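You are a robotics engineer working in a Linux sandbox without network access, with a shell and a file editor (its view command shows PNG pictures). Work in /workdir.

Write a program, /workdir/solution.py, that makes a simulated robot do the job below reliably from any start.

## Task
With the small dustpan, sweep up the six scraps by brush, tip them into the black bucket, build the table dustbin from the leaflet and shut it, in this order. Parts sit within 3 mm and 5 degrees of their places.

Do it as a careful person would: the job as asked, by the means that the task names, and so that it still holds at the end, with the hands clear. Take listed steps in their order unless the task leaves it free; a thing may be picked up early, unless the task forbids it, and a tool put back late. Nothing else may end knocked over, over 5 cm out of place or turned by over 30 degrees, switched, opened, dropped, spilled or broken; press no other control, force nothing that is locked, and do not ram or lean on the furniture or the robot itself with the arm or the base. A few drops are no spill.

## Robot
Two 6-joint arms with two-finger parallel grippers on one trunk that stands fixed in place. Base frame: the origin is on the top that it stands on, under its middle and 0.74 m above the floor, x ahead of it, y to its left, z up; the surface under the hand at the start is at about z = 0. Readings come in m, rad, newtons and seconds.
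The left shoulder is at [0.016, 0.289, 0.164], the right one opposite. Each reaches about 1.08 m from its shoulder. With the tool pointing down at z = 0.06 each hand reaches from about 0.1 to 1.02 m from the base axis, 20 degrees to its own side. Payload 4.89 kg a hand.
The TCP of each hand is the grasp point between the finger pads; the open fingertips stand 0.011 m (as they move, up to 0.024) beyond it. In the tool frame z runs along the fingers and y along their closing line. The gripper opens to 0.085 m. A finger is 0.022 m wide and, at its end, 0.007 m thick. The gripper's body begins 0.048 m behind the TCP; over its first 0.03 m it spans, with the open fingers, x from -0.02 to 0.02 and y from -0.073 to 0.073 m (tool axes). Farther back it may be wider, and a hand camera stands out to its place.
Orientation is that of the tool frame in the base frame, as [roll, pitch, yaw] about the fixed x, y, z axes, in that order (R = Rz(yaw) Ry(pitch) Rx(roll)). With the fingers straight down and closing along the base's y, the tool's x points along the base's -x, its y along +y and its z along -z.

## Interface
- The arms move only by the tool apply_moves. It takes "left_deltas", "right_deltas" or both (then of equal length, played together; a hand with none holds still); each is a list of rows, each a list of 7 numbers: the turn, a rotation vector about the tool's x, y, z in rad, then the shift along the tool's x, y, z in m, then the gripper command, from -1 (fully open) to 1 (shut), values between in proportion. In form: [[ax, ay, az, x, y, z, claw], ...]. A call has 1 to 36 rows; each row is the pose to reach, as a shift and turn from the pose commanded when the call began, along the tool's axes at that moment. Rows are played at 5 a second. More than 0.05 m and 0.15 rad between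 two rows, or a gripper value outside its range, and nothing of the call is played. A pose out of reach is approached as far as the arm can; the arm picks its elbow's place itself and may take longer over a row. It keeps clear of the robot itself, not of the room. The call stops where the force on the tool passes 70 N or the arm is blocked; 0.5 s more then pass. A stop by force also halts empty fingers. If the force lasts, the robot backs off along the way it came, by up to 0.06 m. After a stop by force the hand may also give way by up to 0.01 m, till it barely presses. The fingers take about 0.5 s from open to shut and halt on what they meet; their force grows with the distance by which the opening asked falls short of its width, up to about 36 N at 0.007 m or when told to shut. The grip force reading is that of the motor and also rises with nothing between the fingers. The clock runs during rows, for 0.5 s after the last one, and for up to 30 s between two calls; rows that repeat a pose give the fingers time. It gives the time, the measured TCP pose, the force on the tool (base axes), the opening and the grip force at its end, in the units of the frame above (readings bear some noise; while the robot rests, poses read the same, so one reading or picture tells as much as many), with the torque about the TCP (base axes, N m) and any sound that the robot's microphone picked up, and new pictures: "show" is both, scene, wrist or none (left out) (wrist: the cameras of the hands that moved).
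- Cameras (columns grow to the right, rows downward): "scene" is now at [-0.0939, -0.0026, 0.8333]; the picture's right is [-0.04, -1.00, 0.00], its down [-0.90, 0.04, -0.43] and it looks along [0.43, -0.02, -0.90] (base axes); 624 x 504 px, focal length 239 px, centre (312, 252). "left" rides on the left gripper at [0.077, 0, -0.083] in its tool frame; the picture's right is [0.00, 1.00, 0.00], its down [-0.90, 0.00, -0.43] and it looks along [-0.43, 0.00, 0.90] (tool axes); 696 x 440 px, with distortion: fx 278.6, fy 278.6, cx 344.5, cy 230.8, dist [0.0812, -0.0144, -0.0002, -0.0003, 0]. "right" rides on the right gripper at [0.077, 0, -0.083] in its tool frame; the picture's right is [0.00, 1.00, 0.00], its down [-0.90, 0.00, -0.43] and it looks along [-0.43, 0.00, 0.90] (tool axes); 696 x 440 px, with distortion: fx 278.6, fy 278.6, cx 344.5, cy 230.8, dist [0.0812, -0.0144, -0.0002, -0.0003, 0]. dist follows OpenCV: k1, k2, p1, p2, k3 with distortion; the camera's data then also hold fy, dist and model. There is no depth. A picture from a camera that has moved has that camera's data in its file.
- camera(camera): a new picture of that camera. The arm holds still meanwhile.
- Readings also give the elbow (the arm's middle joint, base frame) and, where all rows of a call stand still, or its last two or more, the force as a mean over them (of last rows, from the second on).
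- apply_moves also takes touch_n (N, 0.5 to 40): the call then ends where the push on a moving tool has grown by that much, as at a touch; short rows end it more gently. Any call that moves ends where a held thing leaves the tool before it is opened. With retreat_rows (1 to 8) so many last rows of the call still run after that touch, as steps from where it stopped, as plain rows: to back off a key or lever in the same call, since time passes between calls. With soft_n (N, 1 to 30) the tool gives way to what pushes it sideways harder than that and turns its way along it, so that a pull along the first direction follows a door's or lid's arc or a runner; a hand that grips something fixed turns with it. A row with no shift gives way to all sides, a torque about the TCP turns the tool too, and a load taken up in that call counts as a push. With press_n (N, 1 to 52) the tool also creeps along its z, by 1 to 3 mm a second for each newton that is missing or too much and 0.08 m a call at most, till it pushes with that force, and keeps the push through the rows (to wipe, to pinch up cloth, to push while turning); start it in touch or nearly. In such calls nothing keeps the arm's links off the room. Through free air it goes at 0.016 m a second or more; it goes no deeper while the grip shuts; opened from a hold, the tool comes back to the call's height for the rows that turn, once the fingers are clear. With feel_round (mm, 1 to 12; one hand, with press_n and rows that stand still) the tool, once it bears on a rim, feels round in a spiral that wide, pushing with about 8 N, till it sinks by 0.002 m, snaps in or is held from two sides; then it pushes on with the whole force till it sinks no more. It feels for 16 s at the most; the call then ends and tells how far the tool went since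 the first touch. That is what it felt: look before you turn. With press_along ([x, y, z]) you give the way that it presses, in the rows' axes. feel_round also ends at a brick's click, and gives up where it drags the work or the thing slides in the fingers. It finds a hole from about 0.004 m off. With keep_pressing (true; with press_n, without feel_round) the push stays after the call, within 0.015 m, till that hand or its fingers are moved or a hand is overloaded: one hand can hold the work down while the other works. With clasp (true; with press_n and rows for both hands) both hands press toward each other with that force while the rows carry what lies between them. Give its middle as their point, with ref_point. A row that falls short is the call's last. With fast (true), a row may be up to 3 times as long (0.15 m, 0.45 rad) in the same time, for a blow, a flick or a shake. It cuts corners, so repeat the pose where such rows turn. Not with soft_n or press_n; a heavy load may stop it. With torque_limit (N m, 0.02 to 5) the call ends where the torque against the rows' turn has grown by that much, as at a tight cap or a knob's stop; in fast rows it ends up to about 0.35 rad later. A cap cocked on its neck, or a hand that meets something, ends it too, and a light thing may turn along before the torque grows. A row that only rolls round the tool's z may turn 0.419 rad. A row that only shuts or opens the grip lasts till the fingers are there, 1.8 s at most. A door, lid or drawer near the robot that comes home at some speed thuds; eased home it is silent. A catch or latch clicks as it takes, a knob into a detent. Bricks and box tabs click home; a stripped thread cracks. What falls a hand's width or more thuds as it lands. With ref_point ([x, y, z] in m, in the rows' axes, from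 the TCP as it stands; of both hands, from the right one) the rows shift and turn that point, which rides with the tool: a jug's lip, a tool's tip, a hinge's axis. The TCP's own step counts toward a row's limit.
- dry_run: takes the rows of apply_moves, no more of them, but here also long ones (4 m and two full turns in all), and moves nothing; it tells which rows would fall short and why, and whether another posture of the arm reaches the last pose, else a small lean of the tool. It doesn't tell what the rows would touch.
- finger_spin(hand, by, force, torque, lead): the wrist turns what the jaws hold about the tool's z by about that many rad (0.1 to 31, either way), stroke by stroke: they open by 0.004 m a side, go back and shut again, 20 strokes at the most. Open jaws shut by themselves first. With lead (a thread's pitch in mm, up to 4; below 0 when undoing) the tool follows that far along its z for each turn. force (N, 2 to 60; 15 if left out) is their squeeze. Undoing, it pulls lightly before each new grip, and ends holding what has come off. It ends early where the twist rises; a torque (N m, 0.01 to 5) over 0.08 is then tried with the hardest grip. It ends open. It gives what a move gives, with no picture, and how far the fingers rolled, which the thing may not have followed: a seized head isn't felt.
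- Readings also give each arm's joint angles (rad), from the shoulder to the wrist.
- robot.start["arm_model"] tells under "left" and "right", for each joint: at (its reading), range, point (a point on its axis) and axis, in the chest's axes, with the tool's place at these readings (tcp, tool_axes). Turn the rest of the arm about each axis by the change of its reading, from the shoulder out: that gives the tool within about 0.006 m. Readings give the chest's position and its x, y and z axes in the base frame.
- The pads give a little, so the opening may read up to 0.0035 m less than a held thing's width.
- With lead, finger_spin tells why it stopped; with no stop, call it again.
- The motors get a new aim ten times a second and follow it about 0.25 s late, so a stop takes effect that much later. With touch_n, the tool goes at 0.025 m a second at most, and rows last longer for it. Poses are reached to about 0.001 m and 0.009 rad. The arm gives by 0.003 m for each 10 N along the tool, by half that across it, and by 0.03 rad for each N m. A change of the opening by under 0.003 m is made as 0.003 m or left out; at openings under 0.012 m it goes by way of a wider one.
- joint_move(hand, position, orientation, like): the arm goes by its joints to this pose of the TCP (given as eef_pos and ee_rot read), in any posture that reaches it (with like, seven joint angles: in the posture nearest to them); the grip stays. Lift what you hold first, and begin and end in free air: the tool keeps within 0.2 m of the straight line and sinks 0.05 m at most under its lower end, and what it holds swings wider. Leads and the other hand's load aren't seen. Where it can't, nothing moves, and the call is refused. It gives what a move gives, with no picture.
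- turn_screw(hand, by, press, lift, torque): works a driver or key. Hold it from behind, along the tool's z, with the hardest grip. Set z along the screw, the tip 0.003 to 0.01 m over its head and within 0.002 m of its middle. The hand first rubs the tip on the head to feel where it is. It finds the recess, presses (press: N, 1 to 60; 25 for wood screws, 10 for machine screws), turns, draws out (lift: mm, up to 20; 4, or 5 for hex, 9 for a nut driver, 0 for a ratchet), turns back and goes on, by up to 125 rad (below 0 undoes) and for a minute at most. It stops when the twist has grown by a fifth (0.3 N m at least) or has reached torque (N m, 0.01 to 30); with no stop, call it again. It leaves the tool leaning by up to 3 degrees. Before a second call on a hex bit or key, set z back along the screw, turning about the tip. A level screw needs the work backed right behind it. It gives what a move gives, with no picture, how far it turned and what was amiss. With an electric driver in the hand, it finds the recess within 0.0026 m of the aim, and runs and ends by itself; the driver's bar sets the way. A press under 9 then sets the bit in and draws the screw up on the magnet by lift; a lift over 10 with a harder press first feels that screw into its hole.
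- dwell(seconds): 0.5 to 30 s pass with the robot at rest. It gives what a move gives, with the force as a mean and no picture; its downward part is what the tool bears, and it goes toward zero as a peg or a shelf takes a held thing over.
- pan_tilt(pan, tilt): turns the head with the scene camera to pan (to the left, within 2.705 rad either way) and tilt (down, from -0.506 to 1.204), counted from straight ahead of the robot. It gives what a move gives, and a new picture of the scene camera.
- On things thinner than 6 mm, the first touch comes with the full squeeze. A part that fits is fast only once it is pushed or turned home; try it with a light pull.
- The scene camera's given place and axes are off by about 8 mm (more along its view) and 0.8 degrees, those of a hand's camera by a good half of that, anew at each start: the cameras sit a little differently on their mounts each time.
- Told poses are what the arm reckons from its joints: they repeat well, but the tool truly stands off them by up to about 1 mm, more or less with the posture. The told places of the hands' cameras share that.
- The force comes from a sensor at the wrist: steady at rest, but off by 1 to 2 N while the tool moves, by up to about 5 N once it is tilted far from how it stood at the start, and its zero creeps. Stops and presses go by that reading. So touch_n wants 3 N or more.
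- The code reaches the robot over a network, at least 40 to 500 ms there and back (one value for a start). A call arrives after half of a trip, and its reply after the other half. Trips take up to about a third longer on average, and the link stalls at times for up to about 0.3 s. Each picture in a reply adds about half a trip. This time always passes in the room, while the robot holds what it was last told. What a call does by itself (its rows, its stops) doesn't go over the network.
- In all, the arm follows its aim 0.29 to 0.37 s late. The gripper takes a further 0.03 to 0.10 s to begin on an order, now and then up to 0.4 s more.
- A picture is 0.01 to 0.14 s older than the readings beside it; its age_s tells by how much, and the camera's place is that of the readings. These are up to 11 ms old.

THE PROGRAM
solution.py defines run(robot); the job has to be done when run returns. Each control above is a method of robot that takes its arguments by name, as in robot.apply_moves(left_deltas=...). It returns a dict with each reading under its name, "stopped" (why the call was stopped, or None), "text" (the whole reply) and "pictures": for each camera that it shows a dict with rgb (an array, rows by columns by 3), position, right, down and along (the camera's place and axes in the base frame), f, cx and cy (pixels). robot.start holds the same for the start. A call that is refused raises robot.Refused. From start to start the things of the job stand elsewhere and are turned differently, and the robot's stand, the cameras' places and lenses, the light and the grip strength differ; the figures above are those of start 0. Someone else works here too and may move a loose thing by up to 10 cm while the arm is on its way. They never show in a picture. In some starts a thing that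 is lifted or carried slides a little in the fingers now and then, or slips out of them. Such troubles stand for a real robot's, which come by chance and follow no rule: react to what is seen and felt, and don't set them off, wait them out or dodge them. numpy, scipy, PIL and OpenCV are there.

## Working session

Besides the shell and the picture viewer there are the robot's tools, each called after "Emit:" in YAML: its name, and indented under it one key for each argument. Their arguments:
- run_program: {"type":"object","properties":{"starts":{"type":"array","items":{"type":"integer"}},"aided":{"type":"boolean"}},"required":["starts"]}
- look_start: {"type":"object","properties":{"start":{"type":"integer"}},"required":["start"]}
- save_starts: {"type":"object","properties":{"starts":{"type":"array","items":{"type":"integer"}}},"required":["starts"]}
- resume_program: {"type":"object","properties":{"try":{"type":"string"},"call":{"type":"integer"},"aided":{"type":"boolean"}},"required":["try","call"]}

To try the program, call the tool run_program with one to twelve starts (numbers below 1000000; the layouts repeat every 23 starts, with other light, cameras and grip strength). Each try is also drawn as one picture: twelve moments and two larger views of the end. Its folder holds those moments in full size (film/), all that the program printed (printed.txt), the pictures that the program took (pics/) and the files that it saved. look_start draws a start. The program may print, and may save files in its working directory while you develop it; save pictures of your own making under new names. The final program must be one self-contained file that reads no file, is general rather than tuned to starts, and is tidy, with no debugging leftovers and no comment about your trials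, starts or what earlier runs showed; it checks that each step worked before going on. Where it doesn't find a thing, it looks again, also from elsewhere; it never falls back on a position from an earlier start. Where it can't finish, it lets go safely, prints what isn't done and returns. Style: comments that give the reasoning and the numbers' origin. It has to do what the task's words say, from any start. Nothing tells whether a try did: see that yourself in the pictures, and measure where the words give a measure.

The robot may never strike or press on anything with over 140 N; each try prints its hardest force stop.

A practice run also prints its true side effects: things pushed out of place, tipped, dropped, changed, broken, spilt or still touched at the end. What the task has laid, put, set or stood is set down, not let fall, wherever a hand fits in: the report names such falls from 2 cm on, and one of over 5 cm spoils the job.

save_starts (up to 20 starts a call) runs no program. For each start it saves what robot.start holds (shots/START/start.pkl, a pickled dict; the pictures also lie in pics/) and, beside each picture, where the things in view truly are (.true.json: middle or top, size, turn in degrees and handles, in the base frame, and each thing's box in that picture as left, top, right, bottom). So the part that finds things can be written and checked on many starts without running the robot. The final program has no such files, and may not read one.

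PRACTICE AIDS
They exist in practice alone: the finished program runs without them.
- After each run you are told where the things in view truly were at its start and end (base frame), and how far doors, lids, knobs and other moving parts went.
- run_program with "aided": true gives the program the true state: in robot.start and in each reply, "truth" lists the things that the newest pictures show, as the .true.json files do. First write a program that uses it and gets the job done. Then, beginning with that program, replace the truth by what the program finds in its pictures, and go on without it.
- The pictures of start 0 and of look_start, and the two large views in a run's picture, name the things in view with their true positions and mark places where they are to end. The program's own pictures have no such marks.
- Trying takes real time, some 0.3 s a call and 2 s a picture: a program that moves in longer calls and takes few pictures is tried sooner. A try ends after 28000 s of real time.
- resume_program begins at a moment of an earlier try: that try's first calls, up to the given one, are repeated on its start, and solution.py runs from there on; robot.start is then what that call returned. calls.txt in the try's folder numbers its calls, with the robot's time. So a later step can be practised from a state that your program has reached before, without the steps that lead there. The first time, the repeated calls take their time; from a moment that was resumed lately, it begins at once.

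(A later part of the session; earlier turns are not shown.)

```bash
cd /workdir && cat src/64_handler.py
```

```text
# ---------------------------------------------------------------------------------------
# Taking things up and putting them down.
# ---------------------------------------------------------------------------------------

# The poses that a thing is to go through, whether it is let go at the last one, and a cost.
Track = collections.namedtuple("Track", "poses lets_go cost")
Way = collections.namedtuple("Way", "cost hand grasp track")
BACK = 0.07          # from how far a hand comes along its fingers, and looks first
LETTING_GO = 0.007   # by how much the fingers open to let go
HOVER = 0.025        # how far over its seat's rim a thing waits while the hand looks
DETOUR = 2.0         # the cost of setting a thing down on the way, to take it anew
# Doubts about a held thing, along and about the tool's axes: as it was gripped, and after a slide.
SNUG, SLID = (0.001, 0.0005, 0.0002, 0.02, 0.02, 0.005), (0.005, 0.001, 0.005, 0.04, 0.12, 0.02)


def lowering(goal, entry=0.0, cost=0.0):
    """The track straight down to a goal, for a thing that meets its seat this far above it."""
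    return Track([shift(z=height) @ goal for height in (entry + HOVER, entry / 2 + 0.008, 0)], True, cost)


class Handler(Watcher):
    """Chooses hand and grasp for each purpose. Where none will do, it first clears away what
    is in the way, or sets the thing down elsewhere to take it anew."""

    def __init__(self, robot):
        super().__init__(robot)
        self.reserved = {}      # places that must stay free, as lists of twins of things
        self.grasp = {hand: None for hand in HANDS}
        self.gripped = {hand: None for hand in HANDS}     # the hold, as it was gripped or after its last slide
        self.origin = {hand: None for hand in HANDS}      # where a hand's load was taken from
        self.homes = {}         # where the tools stood before the robot took them

    def costs(self, hand, grasps, track, things, coming=False):
        """What it costs to hold a thing by each of these grasps along a track; infinite where
        the robot has no room. A hand that is coming is opened wider than one that lets go."""
        if not grasps:
            return np.zeros(0)
        poses, widths, openings = (np.array(column) for column in list(zip(*grasps))[:3])
        trials = [(pose, 0, widths) for pose in track.poses]
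        if track.lets_go:
            trials = [(track.poses[-1], back, openings if coming else widths + LETTING_GO)
                      for back in (0, 0.012, 0.035, BACK)] + trials
        least, alive = np.full(len(grasps), 0.005), np.arange(len(grasps))
        for pose, back, _ in trials:
            alive = alive[joints(hand, pose @ poses[alive] @ shift(z=-back))[1] > 0] if len(alive) else alive
        for pose, back, gaps in trials:
            if len(alive):
                slack = self.slack(hand, pose @ poses[alive] @ shift(z=-back), gaps[alive], things, WORK).min(1)
                least[alive] = np.minimum(least[alive], slack)
                alive = alive[slack > 0]
        tools = track.poses[-1] @ poses[alive]
        costs = np.full(len(grasps), np.inf)
        costs[alive] = (track.cost + 0.8 * lean_of(tools) ** 2 + 80 * (0.005 - least[alive])
                        + norm(tools[:, :3, 3] - SHOULDER * MIRROR[hand]) ** 2)
        return costs

    def holds(self, thing, tracks, things, coming=False):
        """For each empty hand, the grasps that suit one of the tracks."""
        found = {}
        for hand in HANDS:
            grasps = [] if self.load[hand] else grasps_of(thing.name)
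            costs = np.min([self.costs(hand, grasps, track, things, coming) for track in tracks], 0)
            found[hand] = [grasps[i] for i in np.flatnonzero(np.isfinite(costs))]
        return found

    def ways(self, thing, tracks, whim=0.0):
        """The ways to take a thing from where it is along one of the tracks, the best first.
        With a whim, chance has a say, so that a way that failed is not tried over and over."""
        ways, things = [], self.others(thing)
        for hand, grasps in self.holds(thing, [lowering(thing.pose)], things, coming=True).items():
            taking = self.costs(hand, grasps, lowering(thing.pose), things, coming=True) + [grasp.cost for grasp in grasps]
            for track in tracks if grasps else ():
                costs = taking + self.costs(hand, grasps, track, things) + whim * RANDOM.random(len(grasps))
                ways += [Way(costs[i], hand, grasps[i], track) for i in np.argsort(costs)[:3] if np.isfinite(costs[i])]
        return sorted(ways, key=lambda way: way.cost)

    def has_room(self, thing, hand, grasp, track):
        """Whether the other arm can keep out of the way while a hand takes a thing along a track."""
        load = apply(inverse(thing.pose @ grasp.pose), thing.points())
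        busy = thinned(figure(hand, np.array(track.poses) @ grasp.pose, grasp.opening, load))
        return not self.in_the_way(OTHER[hand], busy) or bool(self.parkings(OTHER[hand], busy))

    def best_way(self, thing, tracks, whim=0.0):
        """The best way for which there is room, and a route from the thing to the track; or None."""
        here = lowering(thing.pose)
        for way in self.ways(thing, tracks, whim)[:8]:
            _, hand, grasp, track = way
            if self.has_room(thing, hand, grasp, track) and self.has_room(thing, hand, grasp, here) and self.route(
                    hand, here.poses[0] @ grasp.pose, track.poses[0] @ grasp.pose, grasp.width, self.others(thing),
                    apply(inverse(thing.pose @ grasp.pose), thing.points())):
                return way
        return None

    def effort(self, thing, tracks):
        """The cost of taking a thing along one of the tracks, if need be after a detour."""
        if way := self.best_way(thing, tracks):
            return way.cost
        for hand, track in itertools.product(HANDS, tracks):
            costs = self.costs(hand, grasps_of(thing.name), track, self.others(thing))
            if np.isfinite(costs.min()) and self.has_room(thing, hand, grasps_of(thing.name)[costs.argmin()], track):
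                return 1 + DETOUR + costs.min()
        return np.inf

    @contextlib.contextmanager
    def supposing(self, moved=(), gone=()):
        """For planning: some things stand at other poses for the time being, and some are gone."""
        things, poses = self.things, [(thing, thing.pose.copy()) for thing, _ in moved]
        self.things = self.others(*gone)
        try:
            for thing, pose in moved:
                thing.put(pose)
            yield
        finally:
            self.things = things
            for thing, pose in poses:
                thing.put(pose)

    def blockers(self, thing, test):
        """The fewest loose things that have to go for a test to succeed; none, if that would not help."""
        found = sorted((other for other in self.others(thing) if other.loose), key=lambda other: -other.shape.radius)
        for other in [None] + found:
            fewer = [blocker for blocker in found if blocker is not other]
            with self.supposing(gone=fewer):
                if test():
                    found = fewer
                elif other is None:
                    return []
        return found

    def free_places(self, thing, rests=None, near=None, count=8):
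        """Poses, the best first, in which a thing would stand well clear of the others and of the
        places kept free: so many for each of its rests and eight headings."""
        cell, near = 0.01, thing.middle() if near is None else near
        spots = np.moveaxis(np.mgrid[-0.1:0.8:cell, -0.75:0.75:cell, 0:1][..., 0], 0, -1)
        room = np.minimum(-outside(*(np.abs(apply(inverse(self.table.pose), spots)[..., :2]) - (0.38, 0.62)).transpose(2, 0, 1)),
                          from_feet(spots) - 0.06)
        for other in self.in_sight(thing) + [twin for twins in self.reserved.values() for twin in twins]:
            # A hand needs more room beside a tall thing.
            room = np.minimum(room, other.room(spots) - 0.2 * min(other.shape.high[2], 0.15))
        # Close to an arm's base, only the other arm can reach a thing.
        remote = norm(spots - near) + 3 * np.maximum(0.2 - from_feet(spots), 0)
        places, reach = [], math.ceil(thing.shape.radius / cell) + 1
        for rest, eighth in itertools.product(rests or [self.attitude(thing)], range(-3, 5)):
            turned = turn(z=yaw_of(thing.pose @ inverse(rest)) + eighth * math.pi / 4) @ rest
            outline = np.rint(apply(turned, thing.shape.skin)[:, 1::-1] / cell).astype("i4") + reach
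            covered = cv2.fillConvexPoly(np.zeros((2 * reach + 1,) * 2, "u1"), cv2.convexHull(outline), 1)
            spare = ndimage.minimum_filter(room, footprint=covered, mode="constant")
            cost = np.where(spare > 0.008, remote + 8 * np.maximum(0.05 - spare, 0) + 0.01 * abs(eighth), np.inf)
            for _ in range(count):
                best = np.unravel_index(cost.argmin(), cost.shape)
                if np.isfinite(cost[best]):
                    places.append((cost[best], shift(*spots[best]) @ turned))
                    cost[norm(spots - spots[best]) < 0.07] = np.inf
        return [pose for _, pose in sorted(places, key=lambda place: place[0])]

    def attitude(self, thing):
        """The thing's attitude of rest that is nearest to how it lies or hangs."""
        return max(KINDS[thing.name].rests, key=lambda rest: rest[2, :3] @ thing.pose[2, :3])

    def stage(self, thing, tracks, starts, ends):
        """Where to set a thing down with one of the first grasps, to take it along the tracks with one
        of the second. Failing that, places where a clip at least lies more as it is needed."""
        things, found = self.others(thing), []
        for pose in self.free_places(thing, KINDS[thing.name].rests, near=np.array([0.33, 0.3 * thing.middle()[1], 0]), count=5):
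            track = lowering(pose)
            putting = min(self.costs(hand, starts[hand], track, things).min(initial=np.inf) for hand in HANDS)
            if np.isfinite(putting):
                taking = min(self.costs(hand, ends[hand], track, things, True).min(initial=np.inf) for hand in HANDS)
                found.append((putting + taking + norm(pose[:2, 3] - thing.pose[:2, 3]), putting + tilt_of(pose), pose))
            if sum(np.isfinite(entry[0]) for entry in found) >= 16:
                break
        stages = []
        for cost, _, pose in sorted(found, key=lambda entry: entry[0]):
            with self.supposing([(thing, pose)]):
                if np.isfinite(cost) and len(stages) < 4 and self.best_way(thing, tracks):
                    stages.append(lowering(pose, cost=cost))
        return stages or [lowering(pose, cost=cost) for _, cost, pose in sorted(found, key=lambda entry: entry[1])[:4]
                          if tilt_of(pose) < tilt_of(thing.pose) - 0.3]

    def take(self, thing, tracks, whim=0.0, depth=0):
        """Picks a thing up in a way that suits one of the tracks, and returns that way."""
        for _ in range(5):
            self.catch_up()
            if thing.name in TENONS and thing not in self.inspected:
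                self.inspect(thing)
            if way := self.best_way(thing, tracks, whim):
                self.pick(thing, way)
                return way
            if depth > 2:
                break
            here, things = [lowering(thing.pose)], self.others(thing)
            starts, ends = self.holds(thing, here, things, coming=True), self.holds(thing, tracks, things)
            if any(starts.values()) and any(ends.values()) and (stages := self.stage(thing, tracks, starts, ends)):
                self.bring(thing, stages, depth=3)
                continue
            blockers = self.blockers(thing, lambda: self.best_way(thing, tracks))
            if not any(starts.values()):
                blockers = blockers or self.blockers(thing, lambda: any(self.holds(thing, here, self.others(thing), True).values()))
            if not blockers:
                break
            self.reserved[thing] = [thing.twin(track.poses[-1]) for track in here + tracks[:1]]
            try:
                for blocker in blockers:
                    self.put_aside(blocker, depth + 1)
            finally:
                del self.reserved[thing]
        raise NoWay(f"no hand can take the {thing.name} as it is needed")

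    def pick(self, thing, way):
        """Looks at the thing from just before it, and then grips and lifts it."""
        hand, grasp = way.hand, way.grasp
        self.travel(hand, thing.pose @ grasp.pose @ shift(z=-BACK), then=[thing.pose @ grasp.pose])
        self.grip(hand, grasp.opening)
        for _ in range(3):
            before = thing.pose.copy()
            if not self.follow_up(thing, [self.look(hand)], ON_TABLE):
                self.lose(thing)
                raise Trouble(f"the {thing.name} is not where it was")
            tool = thing.pose @ grasp.pose
            if self.slack(hand, line(tool @ shift(z=-BACK), tool, 0.01), grasp.opening, self.others(thing), WORK).min() < -0.003:
                raise Trouble(f"the {thing.name} lies too near another thing for this grasp")
            if apart(before @ grasp.pose, tool)[0] < 0.003 and apart(before, thing.pose)[1] < 0.05:
                break
            self.glide(hand, tool @ shift(z=-BACK))
        self.glide(hand, tool @ shift(z=-0.04))
        touched = self.feel(hand, tool)
        if touched and apart(self.pose(hand), tool)[0] > 0.002:
            self.give_up_grip(hand, thing, grasp, "the fingers met something on their way to")
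        # The pads give, so that the opening reads up to 3.5 mm less than the width.
        if not max(grasp.width - 0.0045, grasp.width / 3) < self.grip(hand, 0) < grasp.width + 0.003:
            self.give_up_grip(hand, thing, grasp, "the fingers did not close as they should on")
        # Closing centres the thing between the pads; across that it stays where it was.
        offset = (inverse(self.pose(hand)) @ tool)[:3, 3] * (1, 0, 1)
        if thing.name in ("pan", "brush") and thing not in self.homes:
            self.homes[thing] = thing.pose.copy()
            self.reserved[thing.name] = [thing.twin()]
        self.load[hand], self.hold[hand] = thing, shift(*offset) @ inverse(grasp.pose)
        self.grasp[hand], self.gripped[hand], self.origin[hand] = grasp, self.hold[hand], thing.pose.copy()
        self.glide(hand, shift(z=0.025) @ self.pose(hand), 0.15)
        self.check_load(hand, self.look(hand))

    def give_up_grip(self, hand, thing, grasp, reason):
        self.grip(hand, grasp.opening)
        self.glide(hand, self.pose(hand) @ shift(z=-BACK), 0.2)
        self.lose(thing)
        raise Trouble(f"{reason} the {thing.name}")

    def gripping(self, hand):
        return self.gap(hand) > max(self.grasp[hand].width - 0.0045, self.grasp[hand].width / 3)

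    def check_load(self, hand, view):
        """Sees how a held thing sits. One picture tells the distance of a small thing only to some 2 mm,
        so each look starts anew from the hold as it was gripped, whose depth is known from the table.
        That the thing has slid is believed only if it suits the picture clearly better."""
        thing, tool = self.load[hand], view.fingers[0].pose
        if not self.gripping(hand):
            raise Trouble(f"the {thing.name} has slipped out of the fingers")
        fits = []
        for doubt in (SNUG, SLID):
            thing.put(tool @ self.gripped[hand])
            share, _ = fit(thing, [view], self.in_sight(), doubt, tool @ shift(z=tip_reach(self.gap(hand)) - 0.006))
            fits.append((share, inverse(tool) @ thing.pose))
        snug, slid = fits
        share, hold = slid if slid[0] > snug[0] + 0.14 else snug
        if share >= THERE:
            self.hold[hand] = hold
        thing.put(tool @ self.hold[hand])
        if share < THERE:
            raise Trouble(f"the {thing.name} is not seen in the fingers as it was gripped")
        if hold is slid[1]:
            self.gripped[hand] = hold

    def aim(self, hand, track, base, guide):
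        """Holds the thing over a track on a base, by pictures that show both. Returns the track as it
        lies now, and the motion from the base's axis to that of the guide, which may be off-centre."""
        thing, poses, aside = self.load[hand], np.array(track.poses), np.eye(4)
        for _ in range(3):
            view = self.look(hand)
            self.check_load(hand, view)
            if base:
                before = base.pose.copy()
                if not self.follow_up(base, [view], ON_BIN, least=SURE) and not self.follow_up(base, [view], ON_TABLE):
                    self.lose(base)
                    raise Trouble("the bin is not where it was")
                poses = base.pose @ inverse(before) @ poses
            if guide:
                self.follow_up(guide, [view], (0.001, 0.001, 0, 0, 0, 0.015))
                aside = flat(*guide.pose[:2, 3], wrap(yaw_of(guide.pose) - yaw_of(base.pose), math.pi)) @ shift(*-base.pose[:2, 3])
            distance, angle = apart(thing.pose, aside @ poses[0])
            if distance < 0.003 and angle < 0.04:
                break
            self.glide(hand, aside @ poses[0] @ inverse(self.hold[hand]))
        return track._replace(poses=poses), aside

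    def put(self, hand, track, base=None, guide=None):
        """Lowers the held thing along a track and lets go. With a base, the track is one on it, and
        the guide is a loose part of the base over which the thing has to go first."""
        thing = self.load[hand]
        self.travel(hand, track.poses[0] @ inverse(self.hold[hand]), then=[track.poses[-1] @ inverse(self.hold[hand])])
        # After a miss it is tried a little aside: first along the tool's x, where a picture errs most.
        for x, y in np.array([(0, 0), (1.3, 0), (-1.3, 0), (0, 1.3), (0, -1.3)]) * MM:
            track, aside = self.aim(hand, track, base, guide)
            rim, goal = shift(z=-HOVER) @ track.poses[0], track.poses[-1]
            beside = shift(*apply(turn(z=yaw_of(self.pose(hand) @ DOWN)), (x, y, 0)))
            way = [shift(z=0.006) @ aside @ rim] + [shift(z=-0.004) @ aside @ rim, shift(z=-0.006) @ rim] * bool(guide)
            tools = beside @ np.array(way + [shift(z=-0.004) @ goal]) @ inverse(self.hold[hand])
            self.glide(hand, tools[0], 0.2)
            if base:      # a second, short move takes out what the first one missed
                self.glide(hand, tools[0], 0.2)
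            for tool in tools[1:]:
                if self.feel(hand, tool, 0.002):
                    break
            seated = goal[2, 3] + (min(0.004, (rim - goal)[2, 3] - 0.002) if base else 0.006)
            if seated < thing.pose[2, 3] < rim[2, 3] - 0.002:      # it has glanced off the rim
                self.feel(hand, tools[-1], 0.002)
            if thing.pose[2, 3] < seated:
                self.let_go(hand, goal)
                return
            self.glide(hand, shift(z=track.poses[0][2, 3] - thing.pose[2, 3]) @ self.pose(hand), 0.2)
        raise Trouble(f"the {thing.name} does not go down into its place")

    def let_go(self, hand, goal):
        thing, self.load[hand] = self.load[hand], None
        # Fingers that bear on something would drag it as they open.
        self.play(hand, [shift(z=0.0005) @ self.pose(hand)])
        self.grip(hand, self.grasp[hand].width + LETTING_GO)
        self.follow(hand, np.array([self.pose(hand) @ shift(z=-back) for back in (0.015, BACK)]), 0.25)
        thing.put(goal)

    def bring(self, thing, tracks, depth=0):
        """Takes a thing to a place on the table, and sees that it stands there."""
        def once(whim):
            way = self.take(thing, tracks, whim, depth)
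            self.put(way.hand, way.track)
            if not self.follow_up(thing, [self.look(way.hand)], ON_TABLE):
                self.lose(thing)
                raise Trouble(f"the {thing.name} did not stay where it was put")
        self.persist(once)

    def put_aside(self, thing, depth=0):
        places = [pose for pose in self.free_places(thing, count=6) if apart(pose, thing.pose)[0] > 0.05]
        if not places:
            raise NoWay(f"there is no free place for the {thing.name}")
        self.bring(thing, [lowering(pose, cost=i / 40) for i, pose in enumerate(places[:32])], depth)

    def persist(self, step, tries=5):
        """Repeats a step until it works, emptying the hands in between."""
        for attempt in range(tries):
            try:
                return step(0.25 * attempt)
            except Trouble as trouble:
                print(f"Trouble: {trouble}.")
                self.empty_hands()
                if attempt == tries - 1 or isinstance(trouble, NoWay) and attempt > 0:
                    raise

    def empty_hands(self):
        """Sets down what the hands hold; what they have lost is to be looked for."""
        for hand in HANDS:
            thing = self.load[hand]
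            if thing and self.gripping(hand):
                self.set_down(hand)
            if thing:
                self.load[hand] = None
                thing.put(flat(*thing.middle()[:2], yaw_of(thing.pose)) @ self.attitude(thing))
                self.lose(thing)

    def set_down(self, hand):
        """Lowers the held thing onto the table, if it can be where it was taken from."""
        thing, grasp = self.load[hand], self.grasp[hand]._replace(pose=inverse(self.hold[hand]))
        things, origin = self.others(thing), self.origin[hand]
        on_table = apply(origin, thing.shape.skin)[:, 2].min() < 0.003
        for pose in [origin] * int(on_table) + self.free_places(thing, count=20):
            track = lowering(pose)
            if np.isfinite(self.costs(hand, [grasp], track, things)[0]):
                with contextlib.suppress(NoWay):
                    self.travel(hand, track.poses[0] @ grasp.pose, then=[pose @ grasp.pose])
                    self.feel(hand, shift(z=-0.01) @ pose @ grasp.pose, 0.002)
                    return self.let_go(hand, pose)
        raise Stuck(f"there is no place to set the {thing.name} down")

    def put_back(self, tool):
        """Returns a tool to where it stood, if need be by way of another grasp."""
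        tracks = [lowering(self.homes[tool] @ turn(z=yaw), cost=abs(yaw)) for yaw in (0, -0.2, 0.2)]
        for hand in HANDS:
            if self.load[hand] is tool:
                if np.isfinite(self.costs(hand, [self.grasp[hand]], tracks[0], self.others(tool))[0]):
                    self.put(hand, tracks[0])
                    if not self.follow_up(tool, [self.look(hand)], ON_TABLE):
                        self.lose(tool)
                self.empty_hands()
        if tool in self.missing or not self.at_home(tool):
            self.bring(tool, tracks)

    def stow(self, tool):
        """A tool that cannot go back to its place just now can still do so at the end."""
        try:
            self.put_back(tool)
        except Trouble as trouble:
            print(f"Trouble: {trouble}.")
            self.empty_hands()

    def at_home(self, tool):
        """The task allows 5 cm and 30 degrees; half of that counts here."""
        return same_place(tool.name, tool.pose, self.homes[tool], 0.025, 15 * DEG)

    def tidy_up(self):
        for tool in self.homes:
            if not self.at_home(tool):
                self.put_back(tool)

    def stand_clear(self):
        """Ends with empty hands, well away from the work."""
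        with contextlib.suppress(Trouble, Stuck):
            self.empty_hands()
        for hand in HANDS:
            with contextlib.suppress(Trouble):
                self.travel(hand, WAITING[hand])
```

```bash
cd /workdir && cat src/70_sweep.py
```

```text
# ---------------------------------------------------------------------------------------
# Sweeping. The pan stands on the table before the scraps. Strokes are given in the pan's
# frame, as rows of x, y and heading of the brush; heading 0 leads straight into the pan.
# ---------------------------------------------------------------------------------------

SCRAPS, SCRAP_RADIUS = 6, 0.009
BRISTLES = np.array([0.0385, 0.014])      # half their width and depth
MOUTH, DEEPEST = -0.03, 0.042             # where the brush runs straight from, and where it stops


def strokes_from(starts, headings):
    """Strokes that curve from these starts to the pan's mouth and then run straight in."""
    mouth, t = np.array([0, MOUTH]), np.linspace(0, 1, 40)[:, None, None]
    starts = np.minimum(starts, (np.inf, MOUTH - 0.015))
    handle = 0.4 * norm(mouth - starts)[:, None]
    second, third = starts + handle * np.column_stack([-np.sin(headings), np.cos(headings)]), mouth - handle * (0, 1)
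    curve = (1 - t) ** 3 * starts + 3 * t * (1 - t) ** 2 * second + 3 * t * t * (1 - t) * third + t ** 3 * mouth
    places = np.concatenate([curve, np.linspace(mouth, (0, DEEPEST), 19)[1:, None] + 0 * starts])
    way = np.gradient(places, axis=0)
    return np.dstack([places, np.arctan2(-way[..., 0], way[..., 1])]).transpose(1, 0, 2)


def bearing_of(scraps):
    """The heading that pushes scraps toward the pan's mouth."""
    return np.arctan2(scraps[:, 0], np.maximum(-scraps[:, 1], 0.02))


def strokes_for(scraps, turned=1.0, back=0.04, aside=0.0):
    """A stroke for each scrap, which begins so far behind it."""
    headings = bearing_of(scraps) * turned
    sine, cosine = np.sin(headings), np.cos(headings)
    return strokes_from(scraps + np.column_stack([back * sine + aside * cosine, aside * sine - back * cosine]), headings)


def brush_poses(pan, stroke):
    """The bristles skim the table, and rise with the 3 mm of the pan's ramp."""
    return np.array([pan @ flat(x, y, heading, np.interp(y, (-0.017, 0.005), (0.0005, 0.004))) for x, y, heading in stroke])


def beside_brush(spots, rows):
    """Where spots (stroke, spot, xy) lie across and along the brush, and those two directions."""
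    side = np.column_stack([np.cos(rows[:, 2]), np.sin(rows[:, 2])])[:, None]
    ahead = side[..., ::-1] * (-1, 1)
    return dot(spots - rows[:, None, :2], side), dot(spots - rows[:, None, :2], ahead), side, ahead


def brushed(spots, strokes):
    """Where scraps (stroke, scrap, xy) end up, if they are discs that the brush and each other push."""
    for rows in strokes.transpose(1, 0, 2):
        across, along, side, ahead = beside_brush(spots, rows)
        forward, sideways = BRISTLES[1] + SCRAP_RADIUS - along, BRISTLES[0] + SCRAP_RADIUS - np.abs(across)
        met = (forward > 0) & (along > -BRISTLES[1]) & (sideways > 0)
        glancing = sideways < 0.8 * SCRAP_RADIUS
        spots = spots + (met * ~glancing * forward)[..., None] * ahead + (met * glancing * sideways * np.sign(across))[..., None] * side
        between = spots[:, :, None] - spots[:, None]
        spots = spots + (between * (np.maximum(2 * SCRAP_RADIUS / (norm(between) + 1e-6) - 1, 0) / 2)[..., None]).sum(2)
    return spots


def work_left(spots):
    """About how many more strokes' worth each scrap is. One that is wider of the middle than
    0.046 m at the lip fouls the pan's wall, and one beside the pan is lost for this round."""
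    x, y = np.abs(spots[..., 0]), spots[..., 1]
    wide = np.maximum(x - 0.025 - 0.6 * np.maximum(MOUTH - y, 0), 0)
    return np.where((y > 0.03) & (x < 0.046), 0, 1 + 30 * np.minimum(wide, 0.05) + 2 * ((y > -0.012) & (x > 0.046)))


def floor_of(pan, view):
    floor = apply(pan.pose, np.mgrid[-0.048:0.0485:MM, 0.024:0.094:MM, 0.005:0.006].T[0])
    shown = ~hidden(floor.reshape(-1, 3), view.camera[:3, 3], [pan] + view.fingers).reshape(floor.shape[:2])
    return sample(view.tones, view.pixels(floor)), shown & view.inside(view.pixels(floor))


BLOT = 9


def blot_on(pan, view):
    tones, shown = floor_of(pan, view)
    return 0


class Sweeper(Handler):
    """Sweeps the scraps into the pan and tips them into the bucket."""

    def scraps(self):
        return [thing for thing in self.things if thing.name == "scrap"]

    def litter(self, views, middle, size, least):
        return Chart(views, middle, size, 0.002).litter(self.table, self.in_sight(*self.scraps()), least)

    def look_for_scraps(self, spot, count, pan=None):
        """Looks closely at the table round a spot, and notes the scraps that lie there now, and
        where the pan stands, which a stroke may have shoved."""
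        views = self.look_at(spot, 0.27, count, (15, 30, 45))
        if not views:
            return
        if pan and not self.follow_up(pan, views, ON_TABLE, least=SURE):
            self.find(pan)
        found = [place for place in self.litter(views, spot[:2], 0.4, 0.6) if norm(place - spot) < 0.17]
        self.things = self.others(*[scrap for scrap in self.scraps() if norm(scrap.pose[:3, 3] - spot) < 0.17])
        self.things += [Thing("scrap", SCRAP, shift(*place)) for place in found]

    def find_scraps(self, views):
        """Whatever looks like a scrap in pictures of the whole table gets a closer look."""
        self.things = self.others(*self.scraps())
        suspects = np.array(self.litter(views, self.table.pose[:2, 3], (0.78, 1.28), 0.55)).reshape(-1, 3)
        for _ in range(6):
            if len(suspects) and len(self.scraps()) < SCRAPS:
                spot = suspects[norm(suspects - suspects[0]) < 0.14].mean(0)
                self.look_for_scraps(spot, 3)
                suspects = suspects[norm(suspects - spot) > 0.14]

    def pan_places(self, heap):
        """Where the pan could stand for a heap of scraps: a cost, its pose, poses that the brush
        would pass through and the loose things that are in the way of either."""
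        pan, brush = self.named("pan"), self.named("brush")
        things = self.others(pan, brush, *self.scraps())
        for heading, gap, aside in itertools.product(np.arange(0, 360, 15) * DEG, (0.035, 0.06), (0, -0.02, 0.02)):
            spots = apply(turn(z=-heading), heap)
            pose = turn(z=heading) @ shift((spots[:, 0].min() + spots[:, 0].max()) / 2 + aside, spots[:, 1].max() + gap)
            spots, under = apply(inverse(pose), heap)[:, :2], apply(pose, PAN.skin)
            on_table = (np.abs(apply(inverse(self.table.pose), under)[:, :2]) < (0.39, 0.64)).all()
            if not on_table or distance_to([brush] + self.scraps(), under, 0.02).min() < 0.008 or from_feet(under).min() < 0.015:
                continue
            # Beside the robot's feet a scrap has to be taken with the end of the brush.
            keys = []
            for spot in spots:
                options = [brush_poses(pose, strokes_for(spot[None], aside=off)[0, :40:13]) for off in (0, -0.022, 0.022)]
                keys += [poses for poses in options if from_feet(carried(poses, BRUSH.skin[::3])).min() > 0.008][:1]
            if keys:
                cost = 0.5 * work_left(spots).sum() + np.abs(bearing_of(spots)).max() + 3 * (len(spots) - len(keys))
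                keys = np.concatenate(keys + [brush_poses(pose, [(0, DEEPEST, 0)])])
                swept = np.concatenate([under, carried(keys, BRUSH.skin[::3]).reshape(-1, 3)])
                met = [thing for thing in things if distance_to([thing], swept, 0.02).min() < 0.008]
                if all(thing.loose for thing in met):
                    yield cost + sum(0.4 + 8 * thing.shape.radius for thing in met), pose, keys, met

    def plan_sweep(self, heap):
        """The best of the pan's places at which the hands can work: its pose, the brush's tracks
        and the things to be cleared away. None, if there is none."""
        pan, brush = self.named("pan"), self.named("brush")
        least, best = np.inf, None
        for cost, pose, keys, met in sorted(self.pan_places(heap), key=lambda place: place[0]):
            tracks = [Track(np.array([shift(z=0.04) @ keys[0], *keys]) @ turn(z=flip), False, 0) for flip in FLIPS]
            for thing, use, moved in ((pan, [lowering(pose)], []), (brush, tracks, [(pan, pose)])):
                with self.supposing(moved, met + self.scraps()):
                    cost += self.effort(thing, use) if cost < least else 0
            if cost < least:
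                least, best = cost, (pose, tracks, met)
        return best

    def tipping(self, bucket):
        """The tracks that tip the pan over a long wall of a bucket at this pose. The lip, 110 mm
        wide, stays 7 mm over the mouth of 112 by 92 mm, and a little short of its middle."""
        return [Track([bucket @ flat(0, 0, flip, 0.121 + height) @ shift(y=0.01) @ turn(x=angle * DEG) for angle, height in
                       ((-8, 0.035), (0, 0.004), (15, 0), (30, 0), (45, 0), (60, 0), (72, 0))], False, 0) for flip in FLIPS]

    def ready_bucket(self):
        """Moves the bucket if the pan cannot be tipped into it where it stands."""
        pan, bucket = self.named("pan"), self.named("bucket")

        def effort(pose):
            with self.supposing([(bucket, pose)], self.scraps()):
                tracks = [track for track in self.tipping(pose)
                          if distance_to(self.others(pan, bucket), carried(np.array(track.poses), PAN.skin), 0.03).min() > 0.01]
                return self.effort(pan, tracks) if tracks else np.inf

        if effort(bucket.pose) > DETOUR + 1:
            places = sorted(((effort(pose), pose) for pose in self.free_places(bucket, near=np.array([0.35, 0.1, 0]), count=6)),
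                            key=lambda place: place[0])
            if np.isinf(places[0][0]):
                raise NoWay("there is no place for the bucket at which the pan could be tipped")
            self.bring(bucket, [lowering(pose, cost=cost) for cost, pose in places[:8] if np.isfinite(cost)])

    def stroke(self, hand, flip):
        """Makes the stroke that promises to leave the least work. Returns whether there was one."""
        pan, brush = self.named("pan"), self.load[hand]
        spots = apply(inverse(pan.pose), [scrap.pose[:3, 3] for scrap in self.scraps()])[:, :2]
        near = spots[(norm(spots) < 0.3) & (spots[:, 1] < 0.01)]
        if not len(near):
            return False
        count = 500
        strokes = strokes_for(near[RANDOM.integers(len(near), size=count)], *RANDOM.uniform((0, 0.032, -0.028), (1.8, 0.06, 0.028), (count, 3)).T)
        # The brush must come down beside the scraps, for it flicks away one that it lands on.
        across, along = beside_brush(spots[None], strokes[:, 0])[:2]
        strokes = strokes[outside(np.abs(across) - BRISTLES[0], np.abs(along) - BRISTLES[1]).min(1) > SCRAP_RADIUS + 0.007]
        # The scraps' places are known to some 3 mm, so each stroke is tried on several guesses.
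        left = np.mean([work_left(brushed(spots + RANDOM.normal(0, 0.003, spots.shape) + 0 * strokes[:, :1, :2], strokes)).sum(1)
                        for _ in range(4)], 0)
        cost = left + 0.25 * np.abs(np.diff(strokes[..., 2])).sum(1)
        things, load = self.others(brush, *self.scraps()), self.load_points(hand)
        for i in [i for i in np.argsort(cost) if left[i] < work_left(spots).sum() - 0.3][:80]:
            tools = brush_poses(pan.pose, strokes[i]) @ turn(z=flip) @ inverse(self.hold[hand])
            before = np.concatenate([[shift(z=0.035) @ tools[0]], tools[:40:3]])
            if (self.slack(hand, tools[::3], self.gap(hand), things, WORK).min() > 0
                    and distance_to(things, carried(before, load), 0.02).min() > 0.005 and from_feet(carried(before, load)).min() > 0.005):
                try:
                    self.travel(hand, before[0], then=tools[::8])
                except NoWay:
                    continue
                self.check_load(hand, self.look(hand))
                tools = brush_poses(pan.pose, strokes[i]) @ turn(z=flip) @ inverse(self.hold[hand])
                # Bristles that are a few mm too high wedge a scrap against the lip, so the table is felt for.
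                self.glide(hand, shift(z=0.006) @ tools[0], 0.2)
                if self.feel(hand, shift(z=-0.005) @ tools[0], MM, 3):
                    tools = shift(z=self.pose(hand)[2, 3] + 0.0005 - tools[0][2, 3]) @ tools
                self.glide(hand, tools[0], 0.2)
                self.follow(hand, tools[1:], 0.2)
                # Backing off first frees the bristles, so that they lift no scrap.
                self.glide(hand, pan.pose @ shift(0, -0.012, 0.002) @ inverse(pan.pose) @ tools[-1], 0.15)
                self.glide(hand, shift(z=0.06) @ self.pose(hand), 0.3)
                return True
        return False

    def brush_in(self, tracks, whim):
        """Strokes and looks in turn, for as long as that gets scraps into the pan."""
        pan, brush = self.named("pan"), self.named("brush")
        way = self.take(brush, tracks, whim)
        flip = math.pi * (way.track is tracks[1])
        for _ in range(10):
            self.look_for_scraps(apply(pan.pose, (0, -0.08, 0)), 2, pan)
            if not self.scraps() or not self.stroke(way.hand, flip):
                break
        self.stow(brush)

    def tip(self, whim):
        pan, bucket = self.named("pan"), self.named("bucket")
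        way = self.take(pan, self.tipping(bucket.pose), whim)
        hand, poses = way.hand, np.array(way.track.poses)
        self.travel(hand, poses[0] @ inverse(self.hold[hand]), then=poses @ inverse(self.hold[hand]))
        view, before = self.look(hand), bucket.pose.copy()
        self.check_load(hand, view)
        if not self.follow_up(bucket, [view], ON_TABLE):
            self.lose(bucket)
            raise Trouble("the bucket is not where it was")
        tools = bucket.pose @ inverse(before) @ poses @ inverse(self.hold[hand])
        # A shake along the pan's floor loosens what still clings.
        shake = shift(*0.008 * poses[-1][:3, 1]) @ tools[-1]
        for _ in range(3):
            self.follow(hand, lines(tools), 0.35)
            self.play(hand, [shake, tools[-1]] * 3 + [tools[-1]] * 2)
            self.follow(hand, lines(tools[::-1]), 0.7)
            view = self.look(hand)
            self.check_load(hand, view)
            if blot_on(pan, view) < BLOT:
                return
        raise Stuck("something stays in the pan")

    def set_up(self, _):
        """Clears the way to a heap of scraps and sets the pan before it. Returns the brush's tracks."""
        pan, brush = self.named("pan"), self.named("brush")
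        self.catch_up()
        spots = np.array([scrap.pose[:3, 3] for scrap in self.scraps()])
        together = norm(spots[:, None] - spots) < 0.16
        plan = next(filter(None, map(self.plan_sweep, [spots[together[together.sum(1).argmax()]], *spots[:, None]])), None)
        if not plan:
            raise NoWay("there is no place from which to sweep the scraps up")
        pose, tracks, blockers = plan
        self.reserved["sweeping"] = [pan.twin(pose)] + [brush.twin(key) for key in tracks[0].poses]
        for thing in blockers:
            self.put_aside(thing)
        self.bring(pan, [lowering(pose)])
        self.ready_bucket()
        return tracks

    def survey(self):
        self.find_scraps(super().survey())

    def sweep(self):
        if not self.scraps():
            self.find_scraps(self.scan())
        if not self.scraps():
            raise Stuck("no scraps are to be seen")
        for _ in range(5):
            tracks = self.persist(self.set_up)
            self.persist(functools.partial(self.brush_in, tracks))
            self.persist(self.tip)
            self.stow(self.named("pan"))
            del self.reserved["sweeping"]
            self.find_scraps(self.scan())
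            if not self.scraps():
                return
        raise Stuck(f"{len(self.scraps())} scraps are still on the table")
```

```bash
cd /workdir && cat src/80_build.py src/90_run.py
```

```text
# ---------------------------------------------------------------------------------------
# Building, in the order of the leaflet. Seats are poses in the plinth's frame, whose -y is
# the bin's front; the heights are those at which the parts come to rest.
# ---------------------------------------------------------------------------------------

FLOOR, LEDGE, SHELL_TOP, COLLAR_FOOT, CLIP_FOOT = 0.012, 0.046, 0.150, 0.140, 0.145
UNCLICKED = 0.001      # how much higher a part rests before it has clicked
COLLAR_TOP = COLLAR_FOOT + 0.03
# The spots on which the two hands press for each click. A part clicks only under a straight
# push, and the clips sit outside the bin's foot, so that the other hand must hold it down.
PRESS = {"shell": [[(side * 0.0635, 0, SHELL_TOP + UNCLICKED) for side in (-1, 1)],
                   [(0, side * 0.0535, SHELL_TOP + UNCLICKED) for side in (-1, 1)]],
         "collar": [[(side * 0.0595, 0, COLLAR_TOP + UNCLICKED) for side in (-1, 1)]],
         "hook": [[(-0.081, 0, CLIP_FOOT + 0.023), (0.0595, 0, COLLAR_TOP)]],
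         "comb": [[(0.081, 0, CLIP_FOOT + 0.023), (-0.0595, 0, COLLAR_TOP)]],
         "label": [[(side * 0.003, -0.074, CLIP_FOOT + 0.023), (side * 0.0595, 0.005, COLLAR_TOP)] for side in (-1, 1)]}
PUSHES = (5, 10, 15, 20, 25, 30)      # N a hand; the task gives 6 to 30 N for push fits


def finished_bin(site):
    """The outside of the finished bin, with its lid open, at this pose of the plinth."""
    collar, lid = Thing("collar", COLLAR, site @ shift(z=COLLAR_FOOT)), open_lid()
    lid.move(collar.pose)
    return [Thing("shell", SHELL, site @ shift(z=FLOOR)), collar, lid] + [
        Thing(name, KINDS[name].shape, site @ shift(z=CLIP_FOOT) @ frame) for name, frame in TENONS.items()]


def lid_strokes(site):
    """Tool paths on which the front edge of the shut fingertips leads the lid down, 95 mm from
    its hinge. They begin behind the open lid and end on the shut one."""
    hinge = site @ shift(z=COLLAR_FOOT) @ HINGE
    spots = [apply(turn(x=-angle), (0, -0.095, 0.001)) + (0, 0.011, 0) for angle in np.linspace(108, 0, 19) * DEG]
    return [np.array([hinge @ shift(*spot) @ turn(y=lean) @ turn(z=side * math.pi / 2) @ DOWN @ shift(z=-tip_reach(0)) for spot in spots])
            for lean in np.array([0, -15, 15]) * DEG for side in (-1, 1)]


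class Builder(Sweeper):
    """Builds the bin and shuts it."""

    def press_poses(self, name, site, things):
        """Poses in which the shut fingertips of both hands bear on a part's spots, or None. The hands
        lean apart by the same angle, so that their pushes cancel but for the downward part."""
        best = (np.inf, None)
        for spots, order, lean in itertools.product(PRESS[name], (1, -1), np.array([12, 18, 25]) * DEG):
            spots, options = apply(site, spots)[::order], []
            for hand, spot, away in zip(HANDS, spots, spots - spots[::-1]):
                leaning = flat(*spot[:2], math.atan2(away[1], away[0]), spot[2]) @ turn(y=lean) @ DOWN
                poses = np.array([leaning @ turn(z=roll) @ shift(z=-tip_reach(0)) for roll in np.arange(4) * math.pi / 2])
                free = np.min([self.slack(hand, poses @ shift(z=-back), 0, things, WORK).min(1) for back in (0.008, 0.04)], 0) > 0
                # Shut, the fingertips are 22 by 14 mm; they bear best with their long side across the lean.
                options.append([(0.3 * (i % 2 == 0) + 0.05 * abs(joints(hand, poses)[0][i, 5]), poses[i], figure(hand, poses[i:i + 1], 0)[0])
                                for i in np.flatnonzero(free)])
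            for left, right in itertools.product(*options):
                gap = ball_gaps(left[2], right[2])
                cost = left[0] + right[0] + 2 * lean + 20 * max(0.07 - gap, 0)
                if gap > ARMS_APART + 0.003 and cost < best[0]:
                    best = (cost, {"left": left[1], "right": right[1]})
        return best[1]

    def lid_stroke(self, site, things):
        """A hand and its path for shutting the lid, or None."""
        for path, hand in itertools.product(lid_strokes(site), HANDS):
            poses = np.concatenate([[shift(z=0.04) @ path[0]], path[:-1], [shift(z=0.05) @ path[-1]]])
            if self.slack(hand, poses, 0, [thing for thing in things if thing.name != "lid"], WORK).min() > 0:
                return hand, path
        return None

    def choose_site(self):
        """A pose for the plinth at which both hands can work on the bin, and the loose things that
        lie too near it. Best is the middle of the table, with the bin's front toward the robot."""
        plinth = self.named("plinth")
        outline = np.mgrid[-0.065:0.066:0.01, -0.055:0.056:0.01, 0:1].T.reshape(-1, 3)
        sites = [(-0.8, plinth.pose @ turn(z=flip)) for flip in FLIPS] + [
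            (0, flat(x, y, yaw * DEG)) for x in np.arange(0.2, 0.39, 0.02) for y in np.arange(-0.12, 0.13, 0.02) for yaw in (-90, -70, -110)]
        ranked = []
        for cost, site in sites:
            # The parts that go on after the shell must still be within reach beside it.
            near = [thing for thing in self.in_sight(plinth) if thing.room(apply(site, outline)).min()
                    < (0.05 if thing.name in TENONS else 0.008 if thing.name in ("roll", "pod", "lid") else 0.025)]
            near = [thing for thing in near if thing.name != "lid"]
            # The shoulders swing 0.22 m round the arms' columns, at the height of the bin.
            between = all(norm(site[:2, 3] - (SHOULDER * MIRROR[hand])[:2]) > 0.35 for hand in HANDS)
            if between and all(thing.loose for thing in near):
                cost += 4 * norm(site[:2, 3] - (0.29, 0)) + 0.8 * wrap(yaw_of(site) + math.pi / 2) ** 2
                ranked.append((cost + sum(0.6 + 3 * thing.shape.radius for thing in near), site, near))
        for _, site, near in sorted(ranked, key=lambda entry: entry[0])[:60]:
            fixed = [thing for thing in self.things if not thing.loose and thing.name != "lid"]
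            whole = finished_bin(site)
            if self.lid_stroke(site, fixed + whole) and all(
                    self.press_poses(name, site, fixed + (whole[:1] if name == "shell" else whole)) for name in PRESS):
                return site, near
        raise NoWay("there is no place at which both hands can build the bin")

    def lay_plinth(self):
        self.catch_up()
        plinth = self.named("plinth")
        site, near = self.choose_site()
        self.reserved["bin"] = [Thing("site", Shape([Prism(200, 180, 0, 150)]), site)]
        for thing in near:
            self.put_aside(thing)
        if not same_place("plinth", plinth.pose, site, 0.005, 0.1):
            self.bring(plinth, [lowering(site @ turn(z=flip)) for flip in FLIPS])
        plinth.pose = min((plinth.pose @ turn(z=flip) for flip in FLIPS), key=lambda pose: apart(pose, site)[1])
        plinth.loose = False

    def seat(self, thing, seats, entry, shorts=(0,), play=0.003, guide=None):
        """Puts a part on the bin, at any of its seats, and sees that it lies there. It meets its seat
        at the entry height; where the fingers have no room it is let go one of the shorts above it."""
        plinth = self.named("plinth")

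        def once(whim):
            tracks = [lowering(plinth.pose @ shift(z=short) @ seat, entry - short, 100 * short) for seat in seats for short in shorts]
            way = self.take(thing, tracks, whim)
            seat = seats[[track is way.track for track in tracks].index(True) // len(shorts)]
            self.heard = ""
            self.put(way.hand, way.track, plinth, guide and self.named(guide))
            thing.put(plinth.pose @ seat)
            if not self.sits(thing, seat, [self.look(way.hand)], 0.0015, play) and not self.sits(
                    thing, seat, self.look_at(thing.middle(), 0.2, 3), 0.005, play):
                raise Trouble(f"the {thing.name} does not sit in its place")
            if thing.name in PRESS:
                thing.put(plinth.pose @ seat)

        self.persist(once)
        plinth.riders.append(thing)
        thing.loose = False

    def sits(self, thing, seat, views, doubt, play):
        """Whether the pictures show a part within the play (and the task's 5 degrees) of its seat."""
        plinth, tilt = self.named("plinth"), min(doubt / thing.shape.radius, 0.15)
        self.missing = [other for other in self.missing if other is not thing]
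        self.follow_up(plinth, views, ON_BIN)
        if not self.follow_up(thing, views, (doubt, doubt, doubt if len(views) > 1 else 0.0002, tilt, tilt, tilt)):
            self.lose(thing)
            return False
        return same_place(thing.name, thing.pose, plinth.pose @ seat, play, 5 * DEG)

    def press(self, name):
        """Presses on a part's spots with both hands, harder step by step, until it clicks."""
        poses = self.press_poses(name, self.named("plinth").pose, self.things)
        if not poses:
            raise NoWay(f"the hands have no room to press the {name}")
        first, second = RANDOM.permutation(HANDS)
        for hand in (first, second):
            self.grip(hand, 0)
            self.travel(hand, poses[hand] @ shift(z=-0.04), then=[poses[hand]], other_stays=hand == second)
        for hand in HANDS:
            self.feel(hand, poses[hand] @ shift(z=-0.005), force=3)
        try:
            for push in PUSHES:
                self.send({hand: np.tile(np.eye(4), (8, 1, 1)) for hand in HANDS}, press_n=push)
                if "snap" in self.heard:
                    break
        finally:
            # Both let go together, or the one that stayed might tip the bin.
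            self.send({hand: np.array([shift(z=-back) for back in (0.004, 0.012, 0.025, 0.045)]) for hand in HANDS})

    def click(self, thing):
        def once(_):
            if "snap" not in self.heard:
                self.press(thing.name)
            if "snap" not in self.heard:
                self.follow_up(self.named("plinth"), self.look_at(thing.middle(), 0.25), ON_TABLE)
                raise Trouble(f"the {thing.name} does not click")
        self.persist(once, 3)
        thing.move(shift(z=-UNCLICKED))
        if "pop" in self.heard and thing.name != "shell":
            # A joint below has come apart; a push on the collar shuts both that there are.
            self.heard = ""
            self.press("collar")

    def lay_rolls(self):
        rolls = sorted((thing for thing in self.things if thing.name == "roll"), key=lambda roll: roll.middle()[1])
        places = sorted((-POCKET * MM, POCKET * MM), key=lambda x: apply(self.named("plinth").pose, (x, 0, 0))[1])
        for roll, x in zip(rolls, places):
            self.seat(roll, [flat(x, 0, flip, FLOOR + 0.0125) @ turn(y=rolled) @ shift(z=-0.0125)
                             for flip in FLIPS for rolled in np.array([0, -30, 30]) * DEG], 0.01, (0, 0.004))

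    def lay_pod(self):
        self.seat(self.named("pod"), [flat(0, 0, yaw, FLOOR) for yaw in np.arange(0, 360, 30) * DEG], 0.01)

    def fit_shell(self):
        self.seat(self.named("shell"), [flat(0, 0, flip, FLOOR + UNCLICKED) for flip in FLIPS], 0.01)
        self.click(self.named("shell"))

    def hang_bucket(self):
        # The bucket can slide 3 mm in the shell, but hoop and collar go over it only if it is near the middle.
        self.seat(self.named("bucket"), [flat(0, 0, flip, LEDGE) for flip in FLIPS], SHELL_TOP - LEDGE, play=0.002)

    def lay_hoop(self):
        # The inner finger would meet the bucket's rim, 2 mm below the hoop's top, before the hoop is down.
        self.seat(self.named("hoop"), [flat(0, 0, flip, SHELL_TOP) for flip in FLIPS], 0.01, (0.0075, 0.0085), guide="bucket")

    def fit_collar(self):
        self.seat(self.named("collar"), [shift(z=COLLAR_FOOT + UNCLICKED)], 0.021, guide="hoop")
        self.click(self.named("collar"))

    def fit_clip(self, name):
        self.seat(self.named(name), [shift(z=CLIP_FOOT + UNCLICKED) @ TENONS[name]], 0.015, (0.0015, 0.004))
        self.click(self.named(name))

    def shut_lid(self, whim):
        plinth, lid = self.named("plinth"), self.named("lid")
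        self.follow_up(plinth, self.look_at(lid.pose[:3, 3], 0.28, 1), (0.003, 0.003, 0.001, 0, 0, 0.03))
        stroke = self.lid_stroke(plinth.pose, self.things)
        if not stroke:
            raise NoWay("no hand has room to shut the lid")
        hand, path = stroke
        self.grip(hand, 0)
        self.travel(hand, shift(z=0.04) @ path[0], then=path)
        self.feel(hand, path[0])
        self.play(hand, lines(path[:-1], 0.005), touch_n=10)
        self.feel(hand, shift(z=-0.003) @ path[-1], 0.002, 4 + 8 * whim)
        self.glide(hand, shift(z=0.06) @ self.pose(hand))
        # Of all its angles, the lid is taken to stand at the one that suits the pictures best.
        hinge = self.named("collar").pose @ HINGE
        lid.put(hinge)
        views, fits = self.look_at(lid.middle(), 0.25, 2, (50,)), []
        for angle in np.arange(0, 100, 8) * DEG:
            lid.put(hinge @ turn(x=-angle))
            fits.append((fit(lid, views, self.in_sight(), (0.001, 0.001, 0.001, 0.05, 0, 0), hinge)[0], lid.pose.copy()))
        lid.put(max(fits, key=lambda entry: entry[0])[1])
        if apart(lid.pose, hinge)[1] > 4 * DEG:
            raise Trouble("the lid still stands open")


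def steps_of(job):
    return {"find the things": job.survey,
            "sweep the scraps into the bucket": job.sweep,
            "lay the plinth": lambda: job.persist(lambda _: job.lay_plinth()),
            "lay the rolls in": job.lay_rolls,
            "lay the pod in": job.lay_pod,
            "click the shell on": job.fit_shell,
            "hang the bucket in": job.hang_bucket,
            "lay the hoop on": job.lay_hoop,
            "click the collar on": job.fit_collar,
            **{f"click the {name} on": functools.partial(job.fit_clip, name) for name in TENONS},
            "shut the lid": lambda: job.persist(job.shut_lid, 3),
            "put the tools back": job.tidy_up}


def run(robot):
    job = Builder(robot)
    steps = steps_of(job)
    try:
        for what, step in list(steps.items()):
            step()
            del steps[what]
    except (Trouble, Stuck) as trouble:
        print(f"Stopped: {trouble}. Not done: {'; '.join(steps)}.")
    job.stand_clear()
```

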